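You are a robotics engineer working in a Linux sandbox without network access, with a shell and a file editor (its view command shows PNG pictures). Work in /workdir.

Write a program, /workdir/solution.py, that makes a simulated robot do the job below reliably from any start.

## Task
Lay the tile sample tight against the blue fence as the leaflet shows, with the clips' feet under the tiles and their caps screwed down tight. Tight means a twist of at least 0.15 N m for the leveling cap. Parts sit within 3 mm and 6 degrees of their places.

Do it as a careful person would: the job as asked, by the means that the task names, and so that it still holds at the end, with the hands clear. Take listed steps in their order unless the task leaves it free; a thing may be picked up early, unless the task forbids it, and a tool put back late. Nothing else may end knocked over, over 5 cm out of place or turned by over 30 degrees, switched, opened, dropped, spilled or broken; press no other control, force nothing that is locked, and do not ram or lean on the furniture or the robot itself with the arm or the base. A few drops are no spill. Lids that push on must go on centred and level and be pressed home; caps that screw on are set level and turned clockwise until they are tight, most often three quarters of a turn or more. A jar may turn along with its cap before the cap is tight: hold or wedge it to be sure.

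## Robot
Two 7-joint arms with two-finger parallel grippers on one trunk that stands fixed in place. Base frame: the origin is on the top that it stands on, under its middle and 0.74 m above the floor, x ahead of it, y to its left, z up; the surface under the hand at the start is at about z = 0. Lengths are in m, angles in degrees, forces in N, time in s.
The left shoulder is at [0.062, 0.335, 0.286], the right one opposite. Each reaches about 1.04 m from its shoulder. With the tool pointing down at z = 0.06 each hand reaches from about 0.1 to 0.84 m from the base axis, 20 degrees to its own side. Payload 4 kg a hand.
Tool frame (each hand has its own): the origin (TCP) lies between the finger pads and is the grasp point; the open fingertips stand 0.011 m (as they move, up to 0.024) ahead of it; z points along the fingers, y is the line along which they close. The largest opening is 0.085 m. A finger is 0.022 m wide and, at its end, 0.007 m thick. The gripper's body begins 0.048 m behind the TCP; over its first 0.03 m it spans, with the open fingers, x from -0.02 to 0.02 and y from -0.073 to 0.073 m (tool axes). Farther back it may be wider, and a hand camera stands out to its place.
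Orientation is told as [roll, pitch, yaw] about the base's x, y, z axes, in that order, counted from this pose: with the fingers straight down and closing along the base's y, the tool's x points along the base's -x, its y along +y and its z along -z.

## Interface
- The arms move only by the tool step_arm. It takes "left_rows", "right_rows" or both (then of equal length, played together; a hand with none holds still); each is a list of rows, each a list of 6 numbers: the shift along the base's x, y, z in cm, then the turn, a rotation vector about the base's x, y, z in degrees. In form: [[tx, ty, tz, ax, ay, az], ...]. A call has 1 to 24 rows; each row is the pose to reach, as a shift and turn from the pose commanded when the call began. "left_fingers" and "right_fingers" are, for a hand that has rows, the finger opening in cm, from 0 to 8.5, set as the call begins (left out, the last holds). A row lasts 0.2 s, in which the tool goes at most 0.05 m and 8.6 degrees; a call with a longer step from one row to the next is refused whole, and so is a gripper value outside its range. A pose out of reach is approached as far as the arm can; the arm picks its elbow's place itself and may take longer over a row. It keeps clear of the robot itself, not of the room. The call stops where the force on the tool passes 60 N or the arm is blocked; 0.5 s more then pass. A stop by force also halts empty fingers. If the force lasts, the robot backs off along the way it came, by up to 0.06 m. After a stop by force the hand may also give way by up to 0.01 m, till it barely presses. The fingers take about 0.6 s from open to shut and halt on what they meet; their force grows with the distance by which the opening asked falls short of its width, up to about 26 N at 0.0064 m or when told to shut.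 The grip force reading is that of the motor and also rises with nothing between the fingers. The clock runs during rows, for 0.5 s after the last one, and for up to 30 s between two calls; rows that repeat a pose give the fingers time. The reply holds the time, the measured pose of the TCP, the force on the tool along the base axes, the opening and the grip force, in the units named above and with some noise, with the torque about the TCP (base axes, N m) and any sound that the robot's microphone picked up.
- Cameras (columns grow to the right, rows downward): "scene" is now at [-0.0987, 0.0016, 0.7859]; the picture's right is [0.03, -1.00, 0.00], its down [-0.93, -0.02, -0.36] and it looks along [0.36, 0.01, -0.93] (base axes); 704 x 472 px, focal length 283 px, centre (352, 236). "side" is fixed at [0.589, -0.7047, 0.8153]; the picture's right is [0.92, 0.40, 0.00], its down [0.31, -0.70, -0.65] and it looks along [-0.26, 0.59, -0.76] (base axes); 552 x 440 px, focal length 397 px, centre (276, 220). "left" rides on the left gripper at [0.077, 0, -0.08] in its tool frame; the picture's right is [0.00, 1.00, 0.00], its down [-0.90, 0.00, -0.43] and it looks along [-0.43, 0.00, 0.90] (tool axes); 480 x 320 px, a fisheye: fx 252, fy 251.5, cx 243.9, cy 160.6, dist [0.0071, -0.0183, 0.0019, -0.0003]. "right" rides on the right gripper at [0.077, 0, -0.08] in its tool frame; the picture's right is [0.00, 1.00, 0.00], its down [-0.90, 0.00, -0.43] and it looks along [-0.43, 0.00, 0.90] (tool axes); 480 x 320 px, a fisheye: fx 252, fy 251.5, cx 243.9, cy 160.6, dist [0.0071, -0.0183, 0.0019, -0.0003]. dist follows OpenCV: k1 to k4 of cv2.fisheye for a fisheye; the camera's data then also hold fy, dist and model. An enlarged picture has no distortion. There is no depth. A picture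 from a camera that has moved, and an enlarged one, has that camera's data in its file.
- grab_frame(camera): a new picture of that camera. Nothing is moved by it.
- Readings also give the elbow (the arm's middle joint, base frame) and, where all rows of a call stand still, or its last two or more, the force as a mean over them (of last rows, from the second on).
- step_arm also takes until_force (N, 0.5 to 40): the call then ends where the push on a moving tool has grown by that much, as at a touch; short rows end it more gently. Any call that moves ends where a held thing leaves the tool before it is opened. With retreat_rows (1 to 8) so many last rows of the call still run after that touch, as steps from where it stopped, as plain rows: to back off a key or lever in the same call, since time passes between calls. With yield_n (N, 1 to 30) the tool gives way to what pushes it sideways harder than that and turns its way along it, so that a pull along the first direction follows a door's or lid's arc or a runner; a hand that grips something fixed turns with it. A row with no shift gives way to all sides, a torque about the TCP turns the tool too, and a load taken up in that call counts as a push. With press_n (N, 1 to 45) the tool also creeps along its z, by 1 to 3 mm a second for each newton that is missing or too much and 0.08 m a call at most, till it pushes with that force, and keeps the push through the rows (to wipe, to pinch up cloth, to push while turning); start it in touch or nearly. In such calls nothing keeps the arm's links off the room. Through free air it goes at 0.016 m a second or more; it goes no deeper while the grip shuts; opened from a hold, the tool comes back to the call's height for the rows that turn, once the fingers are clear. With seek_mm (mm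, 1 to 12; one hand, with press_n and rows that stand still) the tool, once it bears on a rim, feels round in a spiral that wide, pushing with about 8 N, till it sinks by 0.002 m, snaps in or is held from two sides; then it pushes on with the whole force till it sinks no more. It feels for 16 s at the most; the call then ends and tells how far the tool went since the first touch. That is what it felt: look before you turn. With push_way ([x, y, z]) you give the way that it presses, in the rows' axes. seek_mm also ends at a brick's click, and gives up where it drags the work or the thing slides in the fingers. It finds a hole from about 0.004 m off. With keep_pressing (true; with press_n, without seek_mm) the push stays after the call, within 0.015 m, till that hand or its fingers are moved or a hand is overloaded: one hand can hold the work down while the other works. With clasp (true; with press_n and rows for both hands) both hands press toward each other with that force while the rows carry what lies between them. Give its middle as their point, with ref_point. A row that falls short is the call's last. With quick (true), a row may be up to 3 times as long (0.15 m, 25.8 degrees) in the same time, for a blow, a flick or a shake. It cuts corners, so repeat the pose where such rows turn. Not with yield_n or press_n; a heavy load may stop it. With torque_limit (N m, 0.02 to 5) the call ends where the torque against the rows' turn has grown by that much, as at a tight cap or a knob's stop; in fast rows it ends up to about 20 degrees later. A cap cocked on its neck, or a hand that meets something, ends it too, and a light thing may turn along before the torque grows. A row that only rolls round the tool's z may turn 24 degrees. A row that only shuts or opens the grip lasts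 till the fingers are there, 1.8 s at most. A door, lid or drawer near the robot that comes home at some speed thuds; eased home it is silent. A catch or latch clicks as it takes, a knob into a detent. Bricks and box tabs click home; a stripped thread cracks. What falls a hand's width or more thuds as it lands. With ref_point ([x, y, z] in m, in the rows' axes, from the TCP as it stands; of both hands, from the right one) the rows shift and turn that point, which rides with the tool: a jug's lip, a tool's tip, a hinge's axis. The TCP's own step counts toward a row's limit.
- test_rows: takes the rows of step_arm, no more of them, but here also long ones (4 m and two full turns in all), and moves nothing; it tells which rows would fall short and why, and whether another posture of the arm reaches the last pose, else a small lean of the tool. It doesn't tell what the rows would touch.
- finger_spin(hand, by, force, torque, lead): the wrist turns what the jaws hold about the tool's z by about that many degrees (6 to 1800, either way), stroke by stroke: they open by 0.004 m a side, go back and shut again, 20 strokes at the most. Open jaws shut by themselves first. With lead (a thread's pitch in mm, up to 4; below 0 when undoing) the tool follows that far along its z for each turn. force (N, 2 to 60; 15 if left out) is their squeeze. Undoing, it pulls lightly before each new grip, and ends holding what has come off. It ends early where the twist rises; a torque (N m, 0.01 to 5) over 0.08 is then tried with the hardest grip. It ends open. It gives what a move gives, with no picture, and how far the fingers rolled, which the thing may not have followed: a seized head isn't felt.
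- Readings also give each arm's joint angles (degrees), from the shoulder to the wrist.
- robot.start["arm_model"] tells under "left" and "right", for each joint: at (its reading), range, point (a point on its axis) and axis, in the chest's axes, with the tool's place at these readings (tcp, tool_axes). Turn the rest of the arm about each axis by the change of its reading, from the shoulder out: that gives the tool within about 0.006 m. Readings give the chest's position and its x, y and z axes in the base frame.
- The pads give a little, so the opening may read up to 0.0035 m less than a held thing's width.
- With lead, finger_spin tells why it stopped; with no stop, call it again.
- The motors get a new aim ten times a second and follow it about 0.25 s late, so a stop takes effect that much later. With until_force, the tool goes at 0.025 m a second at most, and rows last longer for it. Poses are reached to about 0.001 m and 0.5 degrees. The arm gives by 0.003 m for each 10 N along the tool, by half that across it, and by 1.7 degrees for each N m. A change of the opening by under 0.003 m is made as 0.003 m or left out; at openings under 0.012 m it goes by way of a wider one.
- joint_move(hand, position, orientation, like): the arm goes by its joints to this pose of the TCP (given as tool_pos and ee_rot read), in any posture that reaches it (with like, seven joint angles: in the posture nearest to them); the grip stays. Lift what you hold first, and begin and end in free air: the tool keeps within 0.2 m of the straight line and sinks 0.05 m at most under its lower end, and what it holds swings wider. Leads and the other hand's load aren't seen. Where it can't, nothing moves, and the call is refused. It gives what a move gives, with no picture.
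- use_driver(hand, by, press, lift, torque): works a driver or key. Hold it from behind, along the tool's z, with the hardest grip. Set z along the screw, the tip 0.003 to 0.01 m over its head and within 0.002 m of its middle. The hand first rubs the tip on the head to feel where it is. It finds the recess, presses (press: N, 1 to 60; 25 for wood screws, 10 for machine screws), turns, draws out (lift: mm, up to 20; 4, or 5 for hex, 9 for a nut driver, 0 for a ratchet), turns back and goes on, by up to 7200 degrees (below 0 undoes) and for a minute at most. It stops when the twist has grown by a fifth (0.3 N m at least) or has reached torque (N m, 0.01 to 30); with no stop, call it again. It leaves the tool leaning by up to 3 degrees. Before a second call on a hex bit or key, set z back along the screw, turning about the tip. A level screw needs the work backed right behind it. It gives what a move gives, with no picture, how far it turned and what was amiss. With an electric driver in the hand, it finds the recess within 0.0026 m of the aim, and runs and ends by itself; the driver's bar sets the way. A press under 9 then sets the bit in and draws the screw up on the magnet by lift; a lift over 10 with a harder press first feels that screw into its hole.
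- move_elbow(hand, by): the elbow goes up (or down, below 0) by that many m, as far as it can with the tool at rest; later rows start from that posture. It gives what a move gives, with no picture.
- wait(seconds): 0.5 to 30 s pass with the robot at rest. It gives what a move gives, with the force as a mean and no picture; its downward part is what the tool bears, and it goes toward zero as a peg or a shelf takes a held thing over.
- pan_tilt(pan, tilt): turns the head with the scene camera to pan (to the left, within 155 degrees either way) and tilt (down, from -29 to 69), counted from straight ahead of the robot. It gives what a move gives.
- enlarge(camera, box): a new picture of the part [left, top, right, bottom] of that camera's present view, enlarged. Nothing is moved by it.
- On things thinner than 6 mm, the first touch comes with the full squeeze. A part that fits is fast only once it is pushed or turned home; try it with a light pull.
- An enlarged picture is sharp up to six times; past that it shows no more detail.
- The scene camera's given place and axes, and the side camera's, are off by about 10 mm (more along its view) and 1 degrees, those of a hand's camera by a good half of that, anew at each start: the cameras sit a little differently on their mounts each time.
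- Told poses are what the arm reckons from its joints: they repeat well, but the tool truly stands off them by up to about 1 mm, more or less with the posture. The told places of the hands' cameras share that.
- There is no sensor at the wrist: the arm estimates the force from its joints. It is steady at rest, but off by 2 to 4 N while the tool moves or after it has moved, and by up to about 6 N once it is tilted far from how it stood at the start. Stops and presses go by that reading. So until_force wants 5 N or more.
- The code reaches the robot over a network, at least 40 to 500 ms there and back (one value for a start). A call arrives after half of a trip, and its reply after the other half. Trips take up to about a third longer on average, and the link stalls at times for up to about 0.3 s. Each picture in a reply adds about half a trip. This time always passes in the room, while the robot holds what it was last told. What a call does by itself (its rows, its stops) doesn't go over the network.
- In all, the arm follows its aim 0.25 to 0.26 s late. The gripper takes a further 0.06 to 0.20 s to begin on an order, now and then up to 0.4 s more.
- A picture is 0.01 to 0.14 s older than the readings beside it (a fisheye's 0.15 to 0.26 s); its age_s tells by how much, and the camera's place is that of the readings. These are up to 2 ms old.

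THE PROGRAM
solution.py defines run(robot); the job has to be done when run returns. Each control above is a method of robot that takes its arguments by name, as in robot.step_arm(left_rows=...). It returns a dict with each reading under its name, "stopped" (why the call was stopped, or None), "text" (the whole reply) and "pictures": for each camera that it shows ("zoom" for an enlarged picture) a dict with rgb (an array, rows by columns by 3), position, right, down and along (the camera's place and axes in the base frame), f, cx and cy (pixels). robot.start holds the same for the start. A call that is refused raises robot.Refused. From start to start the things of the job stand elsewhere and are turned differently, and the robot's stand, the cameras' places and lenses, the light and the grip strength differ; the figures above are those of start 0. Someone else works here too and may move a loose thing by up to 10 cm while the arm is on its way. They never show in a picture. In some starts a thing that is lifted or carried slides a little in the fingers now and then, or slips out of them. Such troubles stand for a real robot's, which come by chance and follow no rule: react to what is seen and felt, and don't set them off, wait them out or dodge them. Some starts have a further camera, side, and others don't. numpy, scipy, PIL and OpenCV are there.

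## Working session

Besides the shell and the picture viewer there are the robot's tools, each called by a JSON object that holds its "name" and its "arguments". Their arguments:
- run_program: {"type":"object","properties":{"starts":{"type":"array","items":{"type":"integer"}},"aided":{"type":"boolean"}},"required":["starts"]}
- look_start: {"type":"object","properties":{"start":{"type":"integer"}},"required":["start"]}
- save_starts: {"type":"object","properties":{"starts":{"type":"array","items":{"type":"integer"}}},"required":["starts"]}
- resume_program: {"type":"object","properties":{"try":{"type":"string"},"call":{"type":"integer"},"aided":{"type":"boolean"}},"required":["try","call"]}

Start 0 reads:
time_s: 0.0
left_tool_pos: [0.5425, 0.0308, 0.2902]
left_ee_rot: [0.0, 0.0, 0.0]
left_force: [0.0, 0.0, 0.0]
left_torque: [0.0, 0.0, 0.0]
left_finger_gap: 0.0853
left_finger_force: 0.2
left_joint angles: [21.7, 39.0, -22.3, 56.2, 13.8, 87.0, 139.9]
left_elbow: [0.306, 0.2383, 0.6141]
right_tool_pos: [0.3743, -0.2671, 0.3232]
right_ee_rot: [0.0, 0.0, 0.0]
right_force: [0.0, 0.0, 0.0]
right_torque: [0.0, 0.0, 0.0]
right_finger_gap: 0.0853
right_finger_force: 0.0
right_joint angles: [120.5, -32.3, 74.0, 103.1, 31.0, 87.2, 129.1]
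right_elbow: [0.18, -0.514, 0.6448]
chest position: [0.0, 0.0001, 0.2859]
chest axes: [[1.0, 0.0, 0.0], [0.0, 1.0, 0.0], [0.0, 0.0, 1.0]]
head pan, tilt: [1.5, 68.8]
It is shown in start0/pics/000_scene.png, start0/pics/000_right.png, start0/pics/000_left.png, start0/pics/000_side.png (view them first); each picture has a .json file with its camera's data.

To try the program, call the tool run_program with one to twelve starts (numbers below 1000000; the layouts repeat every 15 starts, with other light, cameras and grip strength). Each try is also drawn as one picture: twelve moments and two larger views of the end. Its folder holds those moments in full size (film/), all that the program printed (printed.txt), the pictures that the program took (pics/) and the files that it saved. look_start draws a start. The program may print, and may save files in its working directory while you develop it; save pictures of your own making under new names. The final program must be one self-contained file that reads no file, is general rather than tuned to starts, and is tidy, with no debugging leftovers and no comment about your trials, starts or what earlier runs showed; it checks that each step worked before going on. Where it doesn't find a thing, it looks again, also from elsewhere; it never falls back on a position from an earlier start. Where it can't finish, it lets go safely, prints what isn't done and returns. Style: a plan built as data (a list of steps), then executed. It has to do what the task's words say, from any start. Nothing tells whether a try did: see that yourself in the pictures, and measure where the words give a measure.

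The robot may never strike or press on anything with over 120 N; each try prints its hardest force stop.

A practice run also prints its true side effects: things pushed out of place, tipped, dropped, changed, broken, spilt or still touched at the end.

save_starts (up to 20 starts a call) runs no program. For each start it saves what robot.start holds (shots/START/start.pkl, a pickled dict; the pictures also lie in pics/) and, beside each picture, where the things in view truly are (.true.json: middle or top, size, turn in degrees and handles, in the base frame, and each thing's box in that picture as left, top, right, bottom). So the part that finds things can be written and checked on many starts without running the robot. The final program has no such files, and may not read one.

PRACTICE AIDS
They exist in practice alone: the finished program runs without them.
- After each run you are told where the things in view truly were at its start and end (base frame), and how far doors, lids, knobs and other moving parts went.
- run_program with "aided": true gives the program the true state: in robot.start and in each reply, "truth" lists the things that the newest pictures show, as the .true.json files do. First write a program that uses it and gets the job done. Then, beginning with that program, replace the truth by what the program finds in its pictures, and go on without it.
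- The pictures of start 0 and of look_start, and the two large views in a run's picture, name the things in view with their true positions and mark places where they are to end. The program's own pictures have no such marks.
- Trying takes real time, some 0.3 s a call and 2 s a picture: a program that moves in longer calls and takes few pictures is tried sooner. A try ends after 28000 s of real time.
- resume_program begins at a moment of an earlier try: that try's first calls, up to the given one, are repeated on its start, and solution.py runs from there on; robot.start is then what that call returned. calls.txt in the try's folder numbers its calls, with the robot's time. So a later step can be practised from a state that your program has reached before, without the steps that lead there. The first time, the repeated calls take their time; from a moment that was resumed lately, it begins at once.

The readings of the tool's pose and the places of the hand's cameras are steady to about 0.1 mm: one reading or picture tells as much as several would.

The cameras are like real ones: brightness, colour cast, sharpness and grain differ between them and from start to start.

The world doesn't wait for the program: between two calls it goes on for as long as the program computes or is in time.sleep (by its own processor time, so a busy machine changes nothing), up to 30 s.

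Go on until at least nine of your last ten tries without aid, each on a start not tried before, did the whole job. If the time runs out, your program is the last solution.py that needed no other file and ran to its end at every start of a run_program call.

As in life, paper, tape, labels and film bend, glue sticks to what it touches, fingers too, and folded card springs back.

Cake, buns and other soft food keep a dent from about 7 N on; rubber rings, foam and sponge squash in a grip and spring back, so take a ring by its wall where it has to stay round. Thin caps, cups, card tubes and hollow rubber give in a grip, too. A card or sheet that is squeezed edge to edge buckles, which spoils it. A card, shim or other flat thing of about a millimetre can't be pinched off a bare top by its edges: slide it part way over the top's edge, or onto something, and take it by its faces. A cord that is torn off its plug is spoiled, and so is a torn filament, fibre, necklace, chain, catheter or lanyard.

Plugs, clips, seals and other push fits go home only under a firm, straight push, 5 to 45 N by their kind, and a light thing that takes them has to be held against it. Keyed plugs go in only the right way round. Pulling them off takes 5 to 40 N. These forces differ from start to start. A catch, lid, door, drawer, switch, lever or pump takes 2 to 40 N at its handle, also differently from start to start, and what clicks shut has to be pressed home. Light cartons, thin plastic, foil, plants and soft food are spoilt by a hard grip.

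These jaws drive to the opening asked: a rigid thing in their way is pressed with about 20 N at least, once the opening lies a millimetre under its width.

```bash
cd /workdir; ls -laR . | head -50; cat start0/pics/*.json; nproc; free -g; python3 -c "import cv2, numpy, scipy; print(cv2.__version__, numpy.__version__, scipy.__version__)"
```

```text
.:
total 16
drwxr-xr-x  4 agent agent 4096 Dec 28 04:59 .
drwxr-xr-x 22 root  root  4096 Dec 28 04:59 ..
drwxr-xr-x  2 agent agent 4096 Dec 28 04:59 pics
drwxr-xr-x  3 agent agent 4096 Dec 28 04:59 start0

./pics:
total 8
drwxr-xr-x 2 agent agent 4096 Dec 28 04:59 .
drwxr-xr-x 4 agent agent 4096 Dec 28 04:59 ..

./start0:
total 12
drwxr-xr-x 3 agent agent 4096 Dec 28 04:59 .
drwxr-xr-x 4 agent agent 4096 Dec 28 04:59 ..
drwxr-xr-x 2 agent agent 4096 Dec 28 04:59 pics

./start0/pics:
total 1336
drwxr-xr-x 2 agent agent   4096 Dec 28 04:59 .
drwxr-xr-x 3 agent agent   4096 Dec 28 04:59 ..
-rw-r--r-- 1 agent agent    274 Jan  1  1970 000_left.json
-rw-r--r-- 1 agent agent 248458 Jan  1  1970 000_left.png
-rw-r--r-- 1 agent agent    273 Jan  1  1970 000_right.json
-rw-r--r-- 1 agent agent 220446 Jan  1  1970 000_right.png
-rw-r--r-- 1 agent agent    197 Jan  1  1970 000_scene.json
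-rw-r--r-- 1 agent agent 481767 Jan  1  1970 000_scene.png
-rw-r--r-- 1 agent agent    196 Jan  1  1970 000_side.json
-rw-r--r-- 1 agent agent 385557 Jan  1  1970 000_side.png
{"position": [0.4654, 0.0296, 0.3709], "right": [0.0004, 1.0, -0.0006], "down": [0.9026, -0.0001, 0.4305], "along": [0.4305, -0.0007, -0.9026], "f": 252.0, "cx": 243.9, "cy": 160.6, "fy": 251.5, "dist": [0.0071, -0.0183, 0.0019, -0.0003], "model": "fisheye", "age_s": 0.209}{"position": [0.2975, -0.2679, 0.4023], "right": [0.0008, 1.0, -0.0005], "down": [0.9024, -0.0005, 0.431], "along": [0.431, -0.0007, -0.9024], "f": 252.0, "cx": 243.9, "cy": 160.6, "fy": 251.5, "dist": [0.0071, -0.0183, 0.0019, -0.0003], "model": "fisheye", "age_s": 0.212}{"position": [-0.0987, 0.0016, 0.7859], "right": [0.026, -0.9997, 0.0], "down": [-0.9317, -0.0242, -0.3624], "along": [0.3622, 0.0094, -0.932], "f": 282.9, "cx": 352.0, "cy": 236.0, "age_s": 0.048}{"position": [0.589, -0.7047, 0.8153], "right": [0.9151, 0.4032, 0.0], "down": [0.3073, -0.6973, -0.6475], "along": [-0.2611, 0.5926, -0.762], "f": 397.4, "cx": 276.0, "cy": 220.0, "age_s": 0.022}2
               total        used        free      shared  buff/cache   available
Mem:               3           0           3           0           0           3
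Swap:              0           0           0
4.12.0 2.3.5 1.16.1
```

View /workdir/start0/pics/000_scene.png

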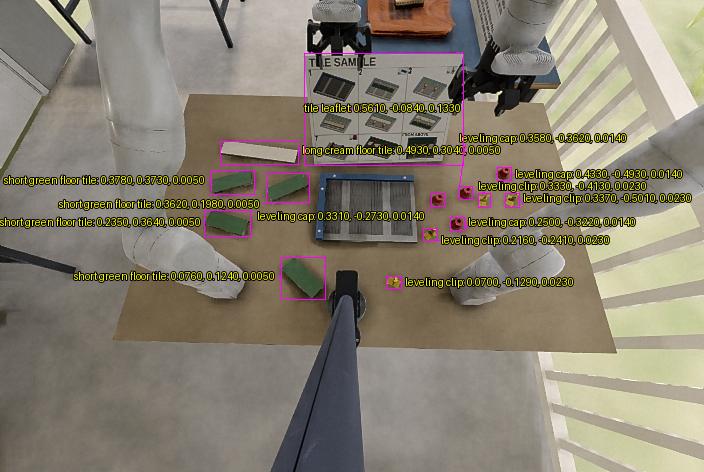

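View /workdir/start0/pics/000_right.png

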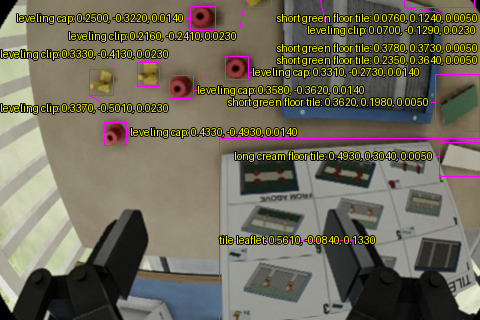

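View /workdir/start0/pics/000_left.png

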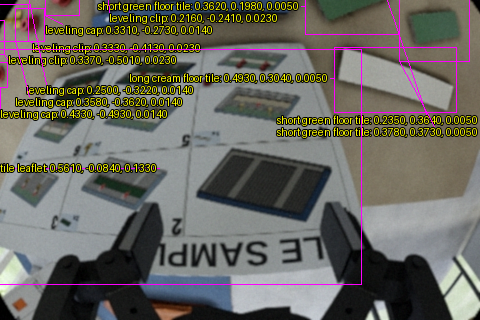

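View /workdir/start0/pics/000_side.png

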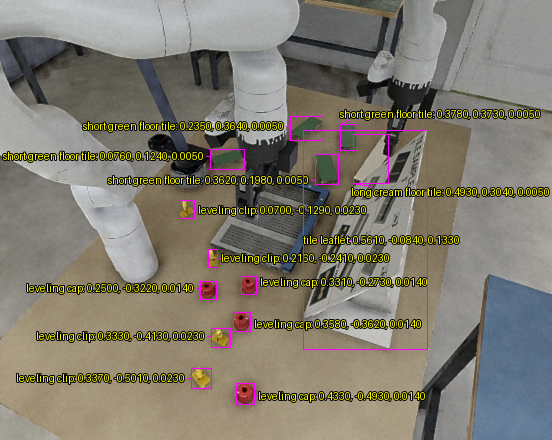

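{"name": "save_starts", "arguments": {"starts": [0,1,2,3,4,5,6,7,8,9,10,11,12,13,14]}}

```text
shots/0: start.pkl, pics/000_scene.true.json, pics/000_right.true.json, pics/000_left.true.json, pics/000_side.true.json
shots/1: start.pkl, pics/000_scene.true.json, pics/000_right.true.json, pics/000_left.true.json, pics/000_side.true.json
shots/2: start.pkl, pics/000_scene.true.json, pics/000_right.true.json, pics/000_left.true.json, pics/000_side.true.json
shots/3: start.pkl, pics/000_scene.true.json, pics/000_right.true.json, pics/000_left.true.json, pics/000_side.true.json
shots/4: start.pkl, pics/000_scene.true.json, pics/000_right.true.json, pics/000_left.true.json, pics/000_side.true.json
shots/5: start.pkl, pics/000_scene.true.json, pics/000_right.true.json, pics/000_left.true.json, pics/000_side.true.json
shots/6: start.pkl, pics/000_scene.true.json, pics/000_right.true.json, pics/000_left.true.json, pics/000_side.true.json
shots/7: start.pkl, pics/000_scene.true.json, pics/000_right.true.json, pics/000_left.true.json, pics/000_side.true.json
shots/8: start.pkl, pics/000_scene.true.json, pics/000_right.true.json, pics/000_left.true.json, pics/000_side.true.json
shots/9: start.pkl, pics/000_scene.true.json, pics/000_right.true.json, pics/000_left.true.json, pics/000_side.true.json
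shots/10: start.pkl, pics/000_scene.true.json, pics/000_right.true.json, pics/000_left.true.json, pics/000_side.true.json
shots/11: start.pkl, pics/000_scene.true.json, pics/000_right.true.json, pics/000_left.true.json, pics/000_side.true.json
shots/12: start.pkl, pics/000_scene.true.json, pics/000_right.true.json, pics/000_left.true.json, pics/000_side.true.json
shots/13: start.pkl, pics/000_scene.true.json, pics/000_right.true.json, pics/000_left.true.json, pics/000_side.true.json
shots/14: start.pkl, pics/000_scene.true.json, pics/000_right.true.json, pics/000_left.true.json, pics/000_side.true.json
```

```bash
cd /workdir; ls shots/0 shots/0/pics; cat shots/0/pics/000_scene.true.json; python3 -c "
import pickle
d=pickle.load(open('shots/0/start.pkl','rb'))
for k,v in d.items():
    if k!='pictures': print(k, ':', v)
print({k:list(v) for k,v in d['pictures'].items()})
"
```

```text
shots/0:
pics
start.pkl

shots/0/pics:
000_left.json
000_left.png
000_left.true.json
000_right.json
000_right.png
000_right.true.json
000_scene.json
000_scene.png
000_scene.true.json
000_side.json
000_side.png
000_side.true.json
{"time_s": 0.0, "things": [{"name": "short green floor tile", "centre": [0.076, 0.124, 0.005], "size": [0.125, 0.05, 0.01], "yaw": -131.0, "tilt": 0, "foot_top_z": [0.0, 0.01], "box": [281, 257, 325, 299]}, {"name": "short green floor tile", "centre": [0.235, 0.364, 0.005], "size": [0.125, 0.05, 0.01], "yaw": -106.0, "tilt": 0, "foot_top_z": [0.0, 0.01], "box": [204, 210, 250, 236]}, {"name": "short green floor tile", "centre": [0.362, 0.198, 0.005], "size": [0.125, 0.05, 0.01], "yaw": -61.0, "tilt": 0, "foot_top_z": [0.0, 0.01], "box": [266, 173, 309, 202]}, {"name": "short green floor tile", "centre": [0.378, 0.373, 0.005], "size": [0.125, 0.05, 0.01], "yaw": -70.0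, "tilt": 0, "foot_top_z": [0.0, 0.01], "box": [211, 170, 254, 194]}, {"name": "long cream floor tile", "centre": [0.493, 0.304, 0.005], "size": [0.25, 0.05, 0.01], "yaw": -97.0, "tilt": 0, "foot_top_z": [0.0, 0.01], "box": [220, 141, 298, 164]}, {"name": "leveling clip", "centre": [0.07, -0.129, 0.023], "size": [0.022, 0.036, 0.046], "yaw": 156.0, "tilt": 0, "foot_top_z": [0.0, 0.046], "box": [386, 276, 401, 288]}, {"name": "leveling clip", "centre": [0.216, -0.241, 0.023], "size": [0.022, 0.036, 0.046], "yaw": -148.0, "tilt": 0, "foot_top_z": [0.0, 0.046], "box": [423, 228, 437, 240]}, {"name": "leveling clip", "centre": [0.333, -0.413, 0.023], "size": [0.022, 0.036, 0.046], "yaw": -95.0, "tilt": 0, "foot_top_z": [0.0, 0.046], "box": [478, 193, 490, 207]}, {"name": "leveling clip", "centre": [0.337, -0.501, 0.023], "size": [0.022, 0.036, 0.046], "yaw": -113.0, "tilt": 0, "foot_top_z": [0.0, 0.046], "box": [505, 193, 519, 207]}, {"name": "leveling cap", "centre": [0.331, -0.273, 0.014], "size": [0.036, 0.034, 0.028], "yaw": -64.0, "tilt": 0, "foot_top_z": [0.0, 0.028], "box": [431, 193, 444, 206]}, {"name": "leveling cap", "centre": [0.25, -0.322, 0.014], "size": [0.036, 0.034, 0.028], "yaw": 96.0, "tilt": 0, "foot_top_z": [0.0, 0.028], "box": [450, 217, 464, 230]}, {"name": "leveling cap", "centre": [0.358, -0.362, 0.014], "size": [0.036, 0.034, 0.028], "yaw": -165.0, "tilt": 0, "foot_top_z": [0.0, 0.028], "box": [459, 186, 472, 199]}, {"name": "leveling cap", "centre": [0.433, -0.493, 0.014], "size": [0.036, 0.034, 0.028], "yaw": 101.0, "tilt": 0, "foot_top_z": [0.0, 0.028], "box": [497, 167, 511, 180]}, {"name": "tile leaflet", "centre": [0.561, -0.084, 0.133], "size": [0.42, 0.193, 0.265], "yaw": -86.0, "tilt": 0, "foot_top_z": [0.0, 0.265], "box": [304, 53, 463, 165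]}]}stopped : None
text : time_s: 0.0
left_tool_pos: [0.5425, 0.0308, 0.2902]
left_ee_rot: [0.0, 0.0, 0.0]
left_force: [0.0, 0.0, 0.0]
left_torque: [0.0, 0.0, 0.0]
left_finger_gap: 0.0853
left_finger_force: 0.2
left_joint angles: [21.7, 39.0, -22.3, 56.2, 13.8, 87.0, 139.9]
left_elbow: [0.306, 0.2383, 0.6141]
right_tool_pos: [0.3743, -0.2671, 0.3232]
right_ee_rot: [0.0, 0.0, 0.0]
right_force: [0.0, 0.0, 0.0]
right_torque: [0.0, 0.0, 0.0]
right_finger_gap: 0.0853
right_finger_force: 0.0
right_joint angles: [120.5, -32.3, 74.0, 103.1, 31.0, 87.2, 129.1]
right_elbow: [0.18, -0.514, 0.6448]
chest position: [0.0, 0.0001, 0.2859]
chest axes: [[1.0, 0.0, 0.0], [0.0, 1.0, 0.0], [0.0, 0.0, 1.0]]
head pan, tilt: [1.5, 68.8]
time_s : 0.0
left_tool_pos : [0.5425, 0.0308, 0.2902]
left_ee_rot : [0.0, 0.0, 0.0]
left_force : [0.0, 0.0, 0.0]
left_torque : [0.0, 0.0, 0.0]
left_finger_gap : 0.0853
left_finger_force : 0.2
left_joint angles : [21.7, 39.0, -22.3, 56.2, 13.8, 87.0, 139.9]
left_elbow : [0.306, 0.2383, 0.6141]
right_tool_pos : [0.3743, -0.2671, 0.3232]
right_ee_rot : [0.0, 0.0, 0.0]
right_force : [0.0, 0.0, 0.0]
right_torque : [0.0, 0.0, 0.0]
right_finger_gap : 0.0853
right_finger_force : 0.0
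right_joint angles : [120.5, -32.3, 74.0, 103.1, 31.0, 87.2, 129.1]
right_elbow : [0.18, -0.514, 0.6448]
chest position : [0.0, 0.0001, 0.2859]
chest axes : [[1.0, 0.0, 0.0], [0.0, 1.0, 0.0], [0.0, 0.0, 1.0]]
head pan, tilt : [1.5, 68.8]
arm_model : {'left': {'at': [21.71, 39.01, -22.3, 56.19, 13.83, 87.03, 139.89], 'range': [[-175.0, 175.0], [-126.0, 126.0], [-175.0, 175.0], [2.0, 145.0], [-175.0, 175.0], [-117.0, 117.0], [-175.0, 175.0]], 'point': [[0.06, 0.33, -0.1283], [0.062, 0.335, 0.0], [0.1874, 0.2919, 0.1635], [0.3065, 0.2382, 0.3285], [0.4617, 0.0993, 0.3193], [0.5425, 0.031, 0.3138], [0.5425, 0.0308, 0.1464]], 'axis': [[0.0, 0.0, -1.0], [0.3699, 0.9291, 0.0], [0.5848, -0.2328, 0.777], [0.6162, 0.7505, -0.2388], [0.7638, -0.6434, -0.0515], [0.6443, 0.7648, 0.0], [0.0002, -0.0002, -1.0]], 'slides': [False, False, False, False, False, False, False], 'tcp': [0.5425, 0.0308, 0.0043], 'tool_axes': [[-1.0, 0.0001, -0.0002], [0.0001, 1.0, -0.0002], [0.0002, -0.0002, -1.0]]}, 'right': {'at': [120.48, -32.35, 74.05, 103.09, 31.02, 87.23, 129.14], 'range': [[-175.0, 175.0], [-126.0, 126.0], [-175.0, 175.0], [2.0, 145.0], [-175.0, 175.0], [-117.0, 117.0], [-175.0, 175.0]], 'point': [[0.06, -0.33, -0.1283], [0.0646, -0.3273, 0.0], [0.1272, -0.421, 0.1778], [0.1802, -0.5145, 0.3588], [0.3075, -0.3495, 0.352], [0.3742, -0.2674, 0.3469], [0.3742, -0.2673, 0.1795]], 'axis': [[0.0, 0.0, 1.0], [-0.8618, -0.5072, 0.0], [-0.2713, 0.4611, -0.8448], [-0.6488, 0.5607, 0.5144], [-0.631, -0.7743, 0.0481], [-0.7752, 0.6317, -0.0004], [-0.0005, 0.0001, 1.0]], 'slides': [False, False, False, False, False, False, False], 'tcp': [0.3743, -0.2673, 0.0374], 'tool_axes': [[-1.0, 0.0006, -0.0005], [0.0006, 1.0, -0.0001], [0.0005, -0.0001, -1.0]]}}
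{'scene': ['position', 'right', 'down', 'along', 'f', 'cx', 'cy', 'age_s', 'rgb'], 'right': ['position', 'right', 'down', 'along', 'f', 'cx', 'cy', 'fy', 'dist', 'model', 'age_s', 'rgb'], 'left': ['position', 'right', 'down', 'along', 'f', 'cx', 'cy', 'fy', 'dist', 'model', 'age_s', 'rgb'], 'side': ['position', 'right', 'down', 'along', 'f', 'cx', 'cy', 'age_s', 'rgb']}
```

```bash
cd /workdir; mkdir -p v; python3 -c "
import pickle,cv2,numpy as np
ims=[]
for s in range(15):
    d=pickle.load(open(f'shots/{s}/start.pkl','rb'))
    im=d['pictures']['scene']['rgb'][:,:,::-1].copy()
    cv2.putText(im,str(s),(10,30),0,1,(0,0,255),2)
    ims.append(im); print(s,im.shape,list(d['pictures']), d['left_tool_pos'], d['right_tool_pos'], d.get('head pan, tilt'), d['pictures']['scene']['position'], d['pictures']['scene']['f'])
ims.append(ims[0]*0)
for k in range(4):
    a=ims[4*k:4*k+4]
    a=[cv2.resize(x,(704,472)) for x in a]
    cv2.imwrite(f'v/m{k}.png',np.vstack([np.hstack(a[:2]),np.hstack(a[2:])]))
"
```

```text
0 (472, 704, 3) ['scene', 'right', 'left', 'side'] [0.5425, 0.0308, 0.2902] [0.3743, -0.2671, 0.3232] [1.5, 68.8] [-0.0987  0.0016  0.7859] 282.9
1 (472, 704, 3) ['scene', 'right', 'left', 'side'] [0.4157, 0.4696, 0.337] [0.3765, 0.0086, 0.2852] [29.9, 60.6] [-0.0964  0.0365  0.7955] 284.6
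2 (472, 704, 3) ['scene', 'right', 'left', 'side'] [0.4184, 0.4671, 0.2932] [0.3744, -0.0451, 0.2877] [10.2, 60.7] [-0.0879  0.013   0.7954] 354.5
3 (472, 704, 3) ['scene', 'right', 'left', 'side'] [0.5429, -0.024, 0.3511] [0.2067, -0.7812, 0.299] [-30.7, 68.8] [-0.1072 -0.0314  0.7859] 344.0
4 (472, 704, 3) ['scene', 'right', 'left', 'side'] [0.3672, 0.0817, 0.3294] [0.461, -0.3462, 0.2848] [-8.2, 63.4] [-0.0913 -0.0099  0.792 ] 326.7
5 (472, 704, 3) ['scene', 'right', 'left', 'side'] [0.4271, 0.1702, 0.2853] [0.419, -0.1904, 0.3234] [7.7, 61.9] [-0.0891  0.0095  0.7939] 288.7
6 (472, 704, 3) ['scene', 'right', 'left', 'side'] [0.3752, 0.4672, 0.3208] [0.3765, 0.0205, 0.2851] [12.6, 63.0] [-0.0917  0.0153  0.7925] 316.4
7 (472, 704, 3) ['scene', 'right', 'left', 'side'] [0.5015, 0.5472, 0.3048] [0.3758, -0.0188, 0.3436] [13.2, 61.9] [-0.0903  0.0164  0.7939] 291.9
8 (472, 704, 3) ['scene', 'right', 'left', 'side'] [0.5197, 0.4181, 0.2964] [0.4593, -0.0222, 0.243] [12.6, 68.0] [-0.099   0.0137  0.7867] 353.7
9 (472, 704, 3) ['scene', 'right', 'left', 'side'] [0.4228, 0.1805, 0.2775] [0.4242, -0.1786, 0.2854] [3.2, 66.5] [-0.0952  0.0036  0.7884] 317.9
10 (472, 704, 3) ['scene', 'right', 'left', 'side'] [0.3909, 0.4907, 0.31] [0.3741, 0.0377, 0.2818] [8.3, 62.0] [-0.0893  0.0103  0.7937] 313.3
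11 (472, 704, 3) ['scene', 'right', 'left', 'side'] [0.4399, 0.1338, 0.3229] [0.473, -0.2681, 0.3089] [4.3, 67.0] [-0.0961  0.0047  0.7879] 270.2
12 (472, 704, 3) ['scene', 'right', 'left', 'side'] [0.4273, 0.1698, 0.3077] [0.436, -0.1462, 0.2589] [6.1, 63.4] [-0.091   0.0074  0.792 ] 316.8
13 (472, 704, 3) ['scene', 'right', 'left', 'side'] [0.4166, 0.469, 0.2903] [0.3702, 0.0653, 0.34] [16.3, 65.5] [-0.0964  0.0187  0.7895] 331.0
14 (472, 704, 3) ['scene', 'right', 'left', 'side'] [0.4901, 0.4868, 0.2508] [0.376, -0.0066, 0.2764] [11.2, 66.0] [-0.0956  0.0128  0.789 ] 295.2
```

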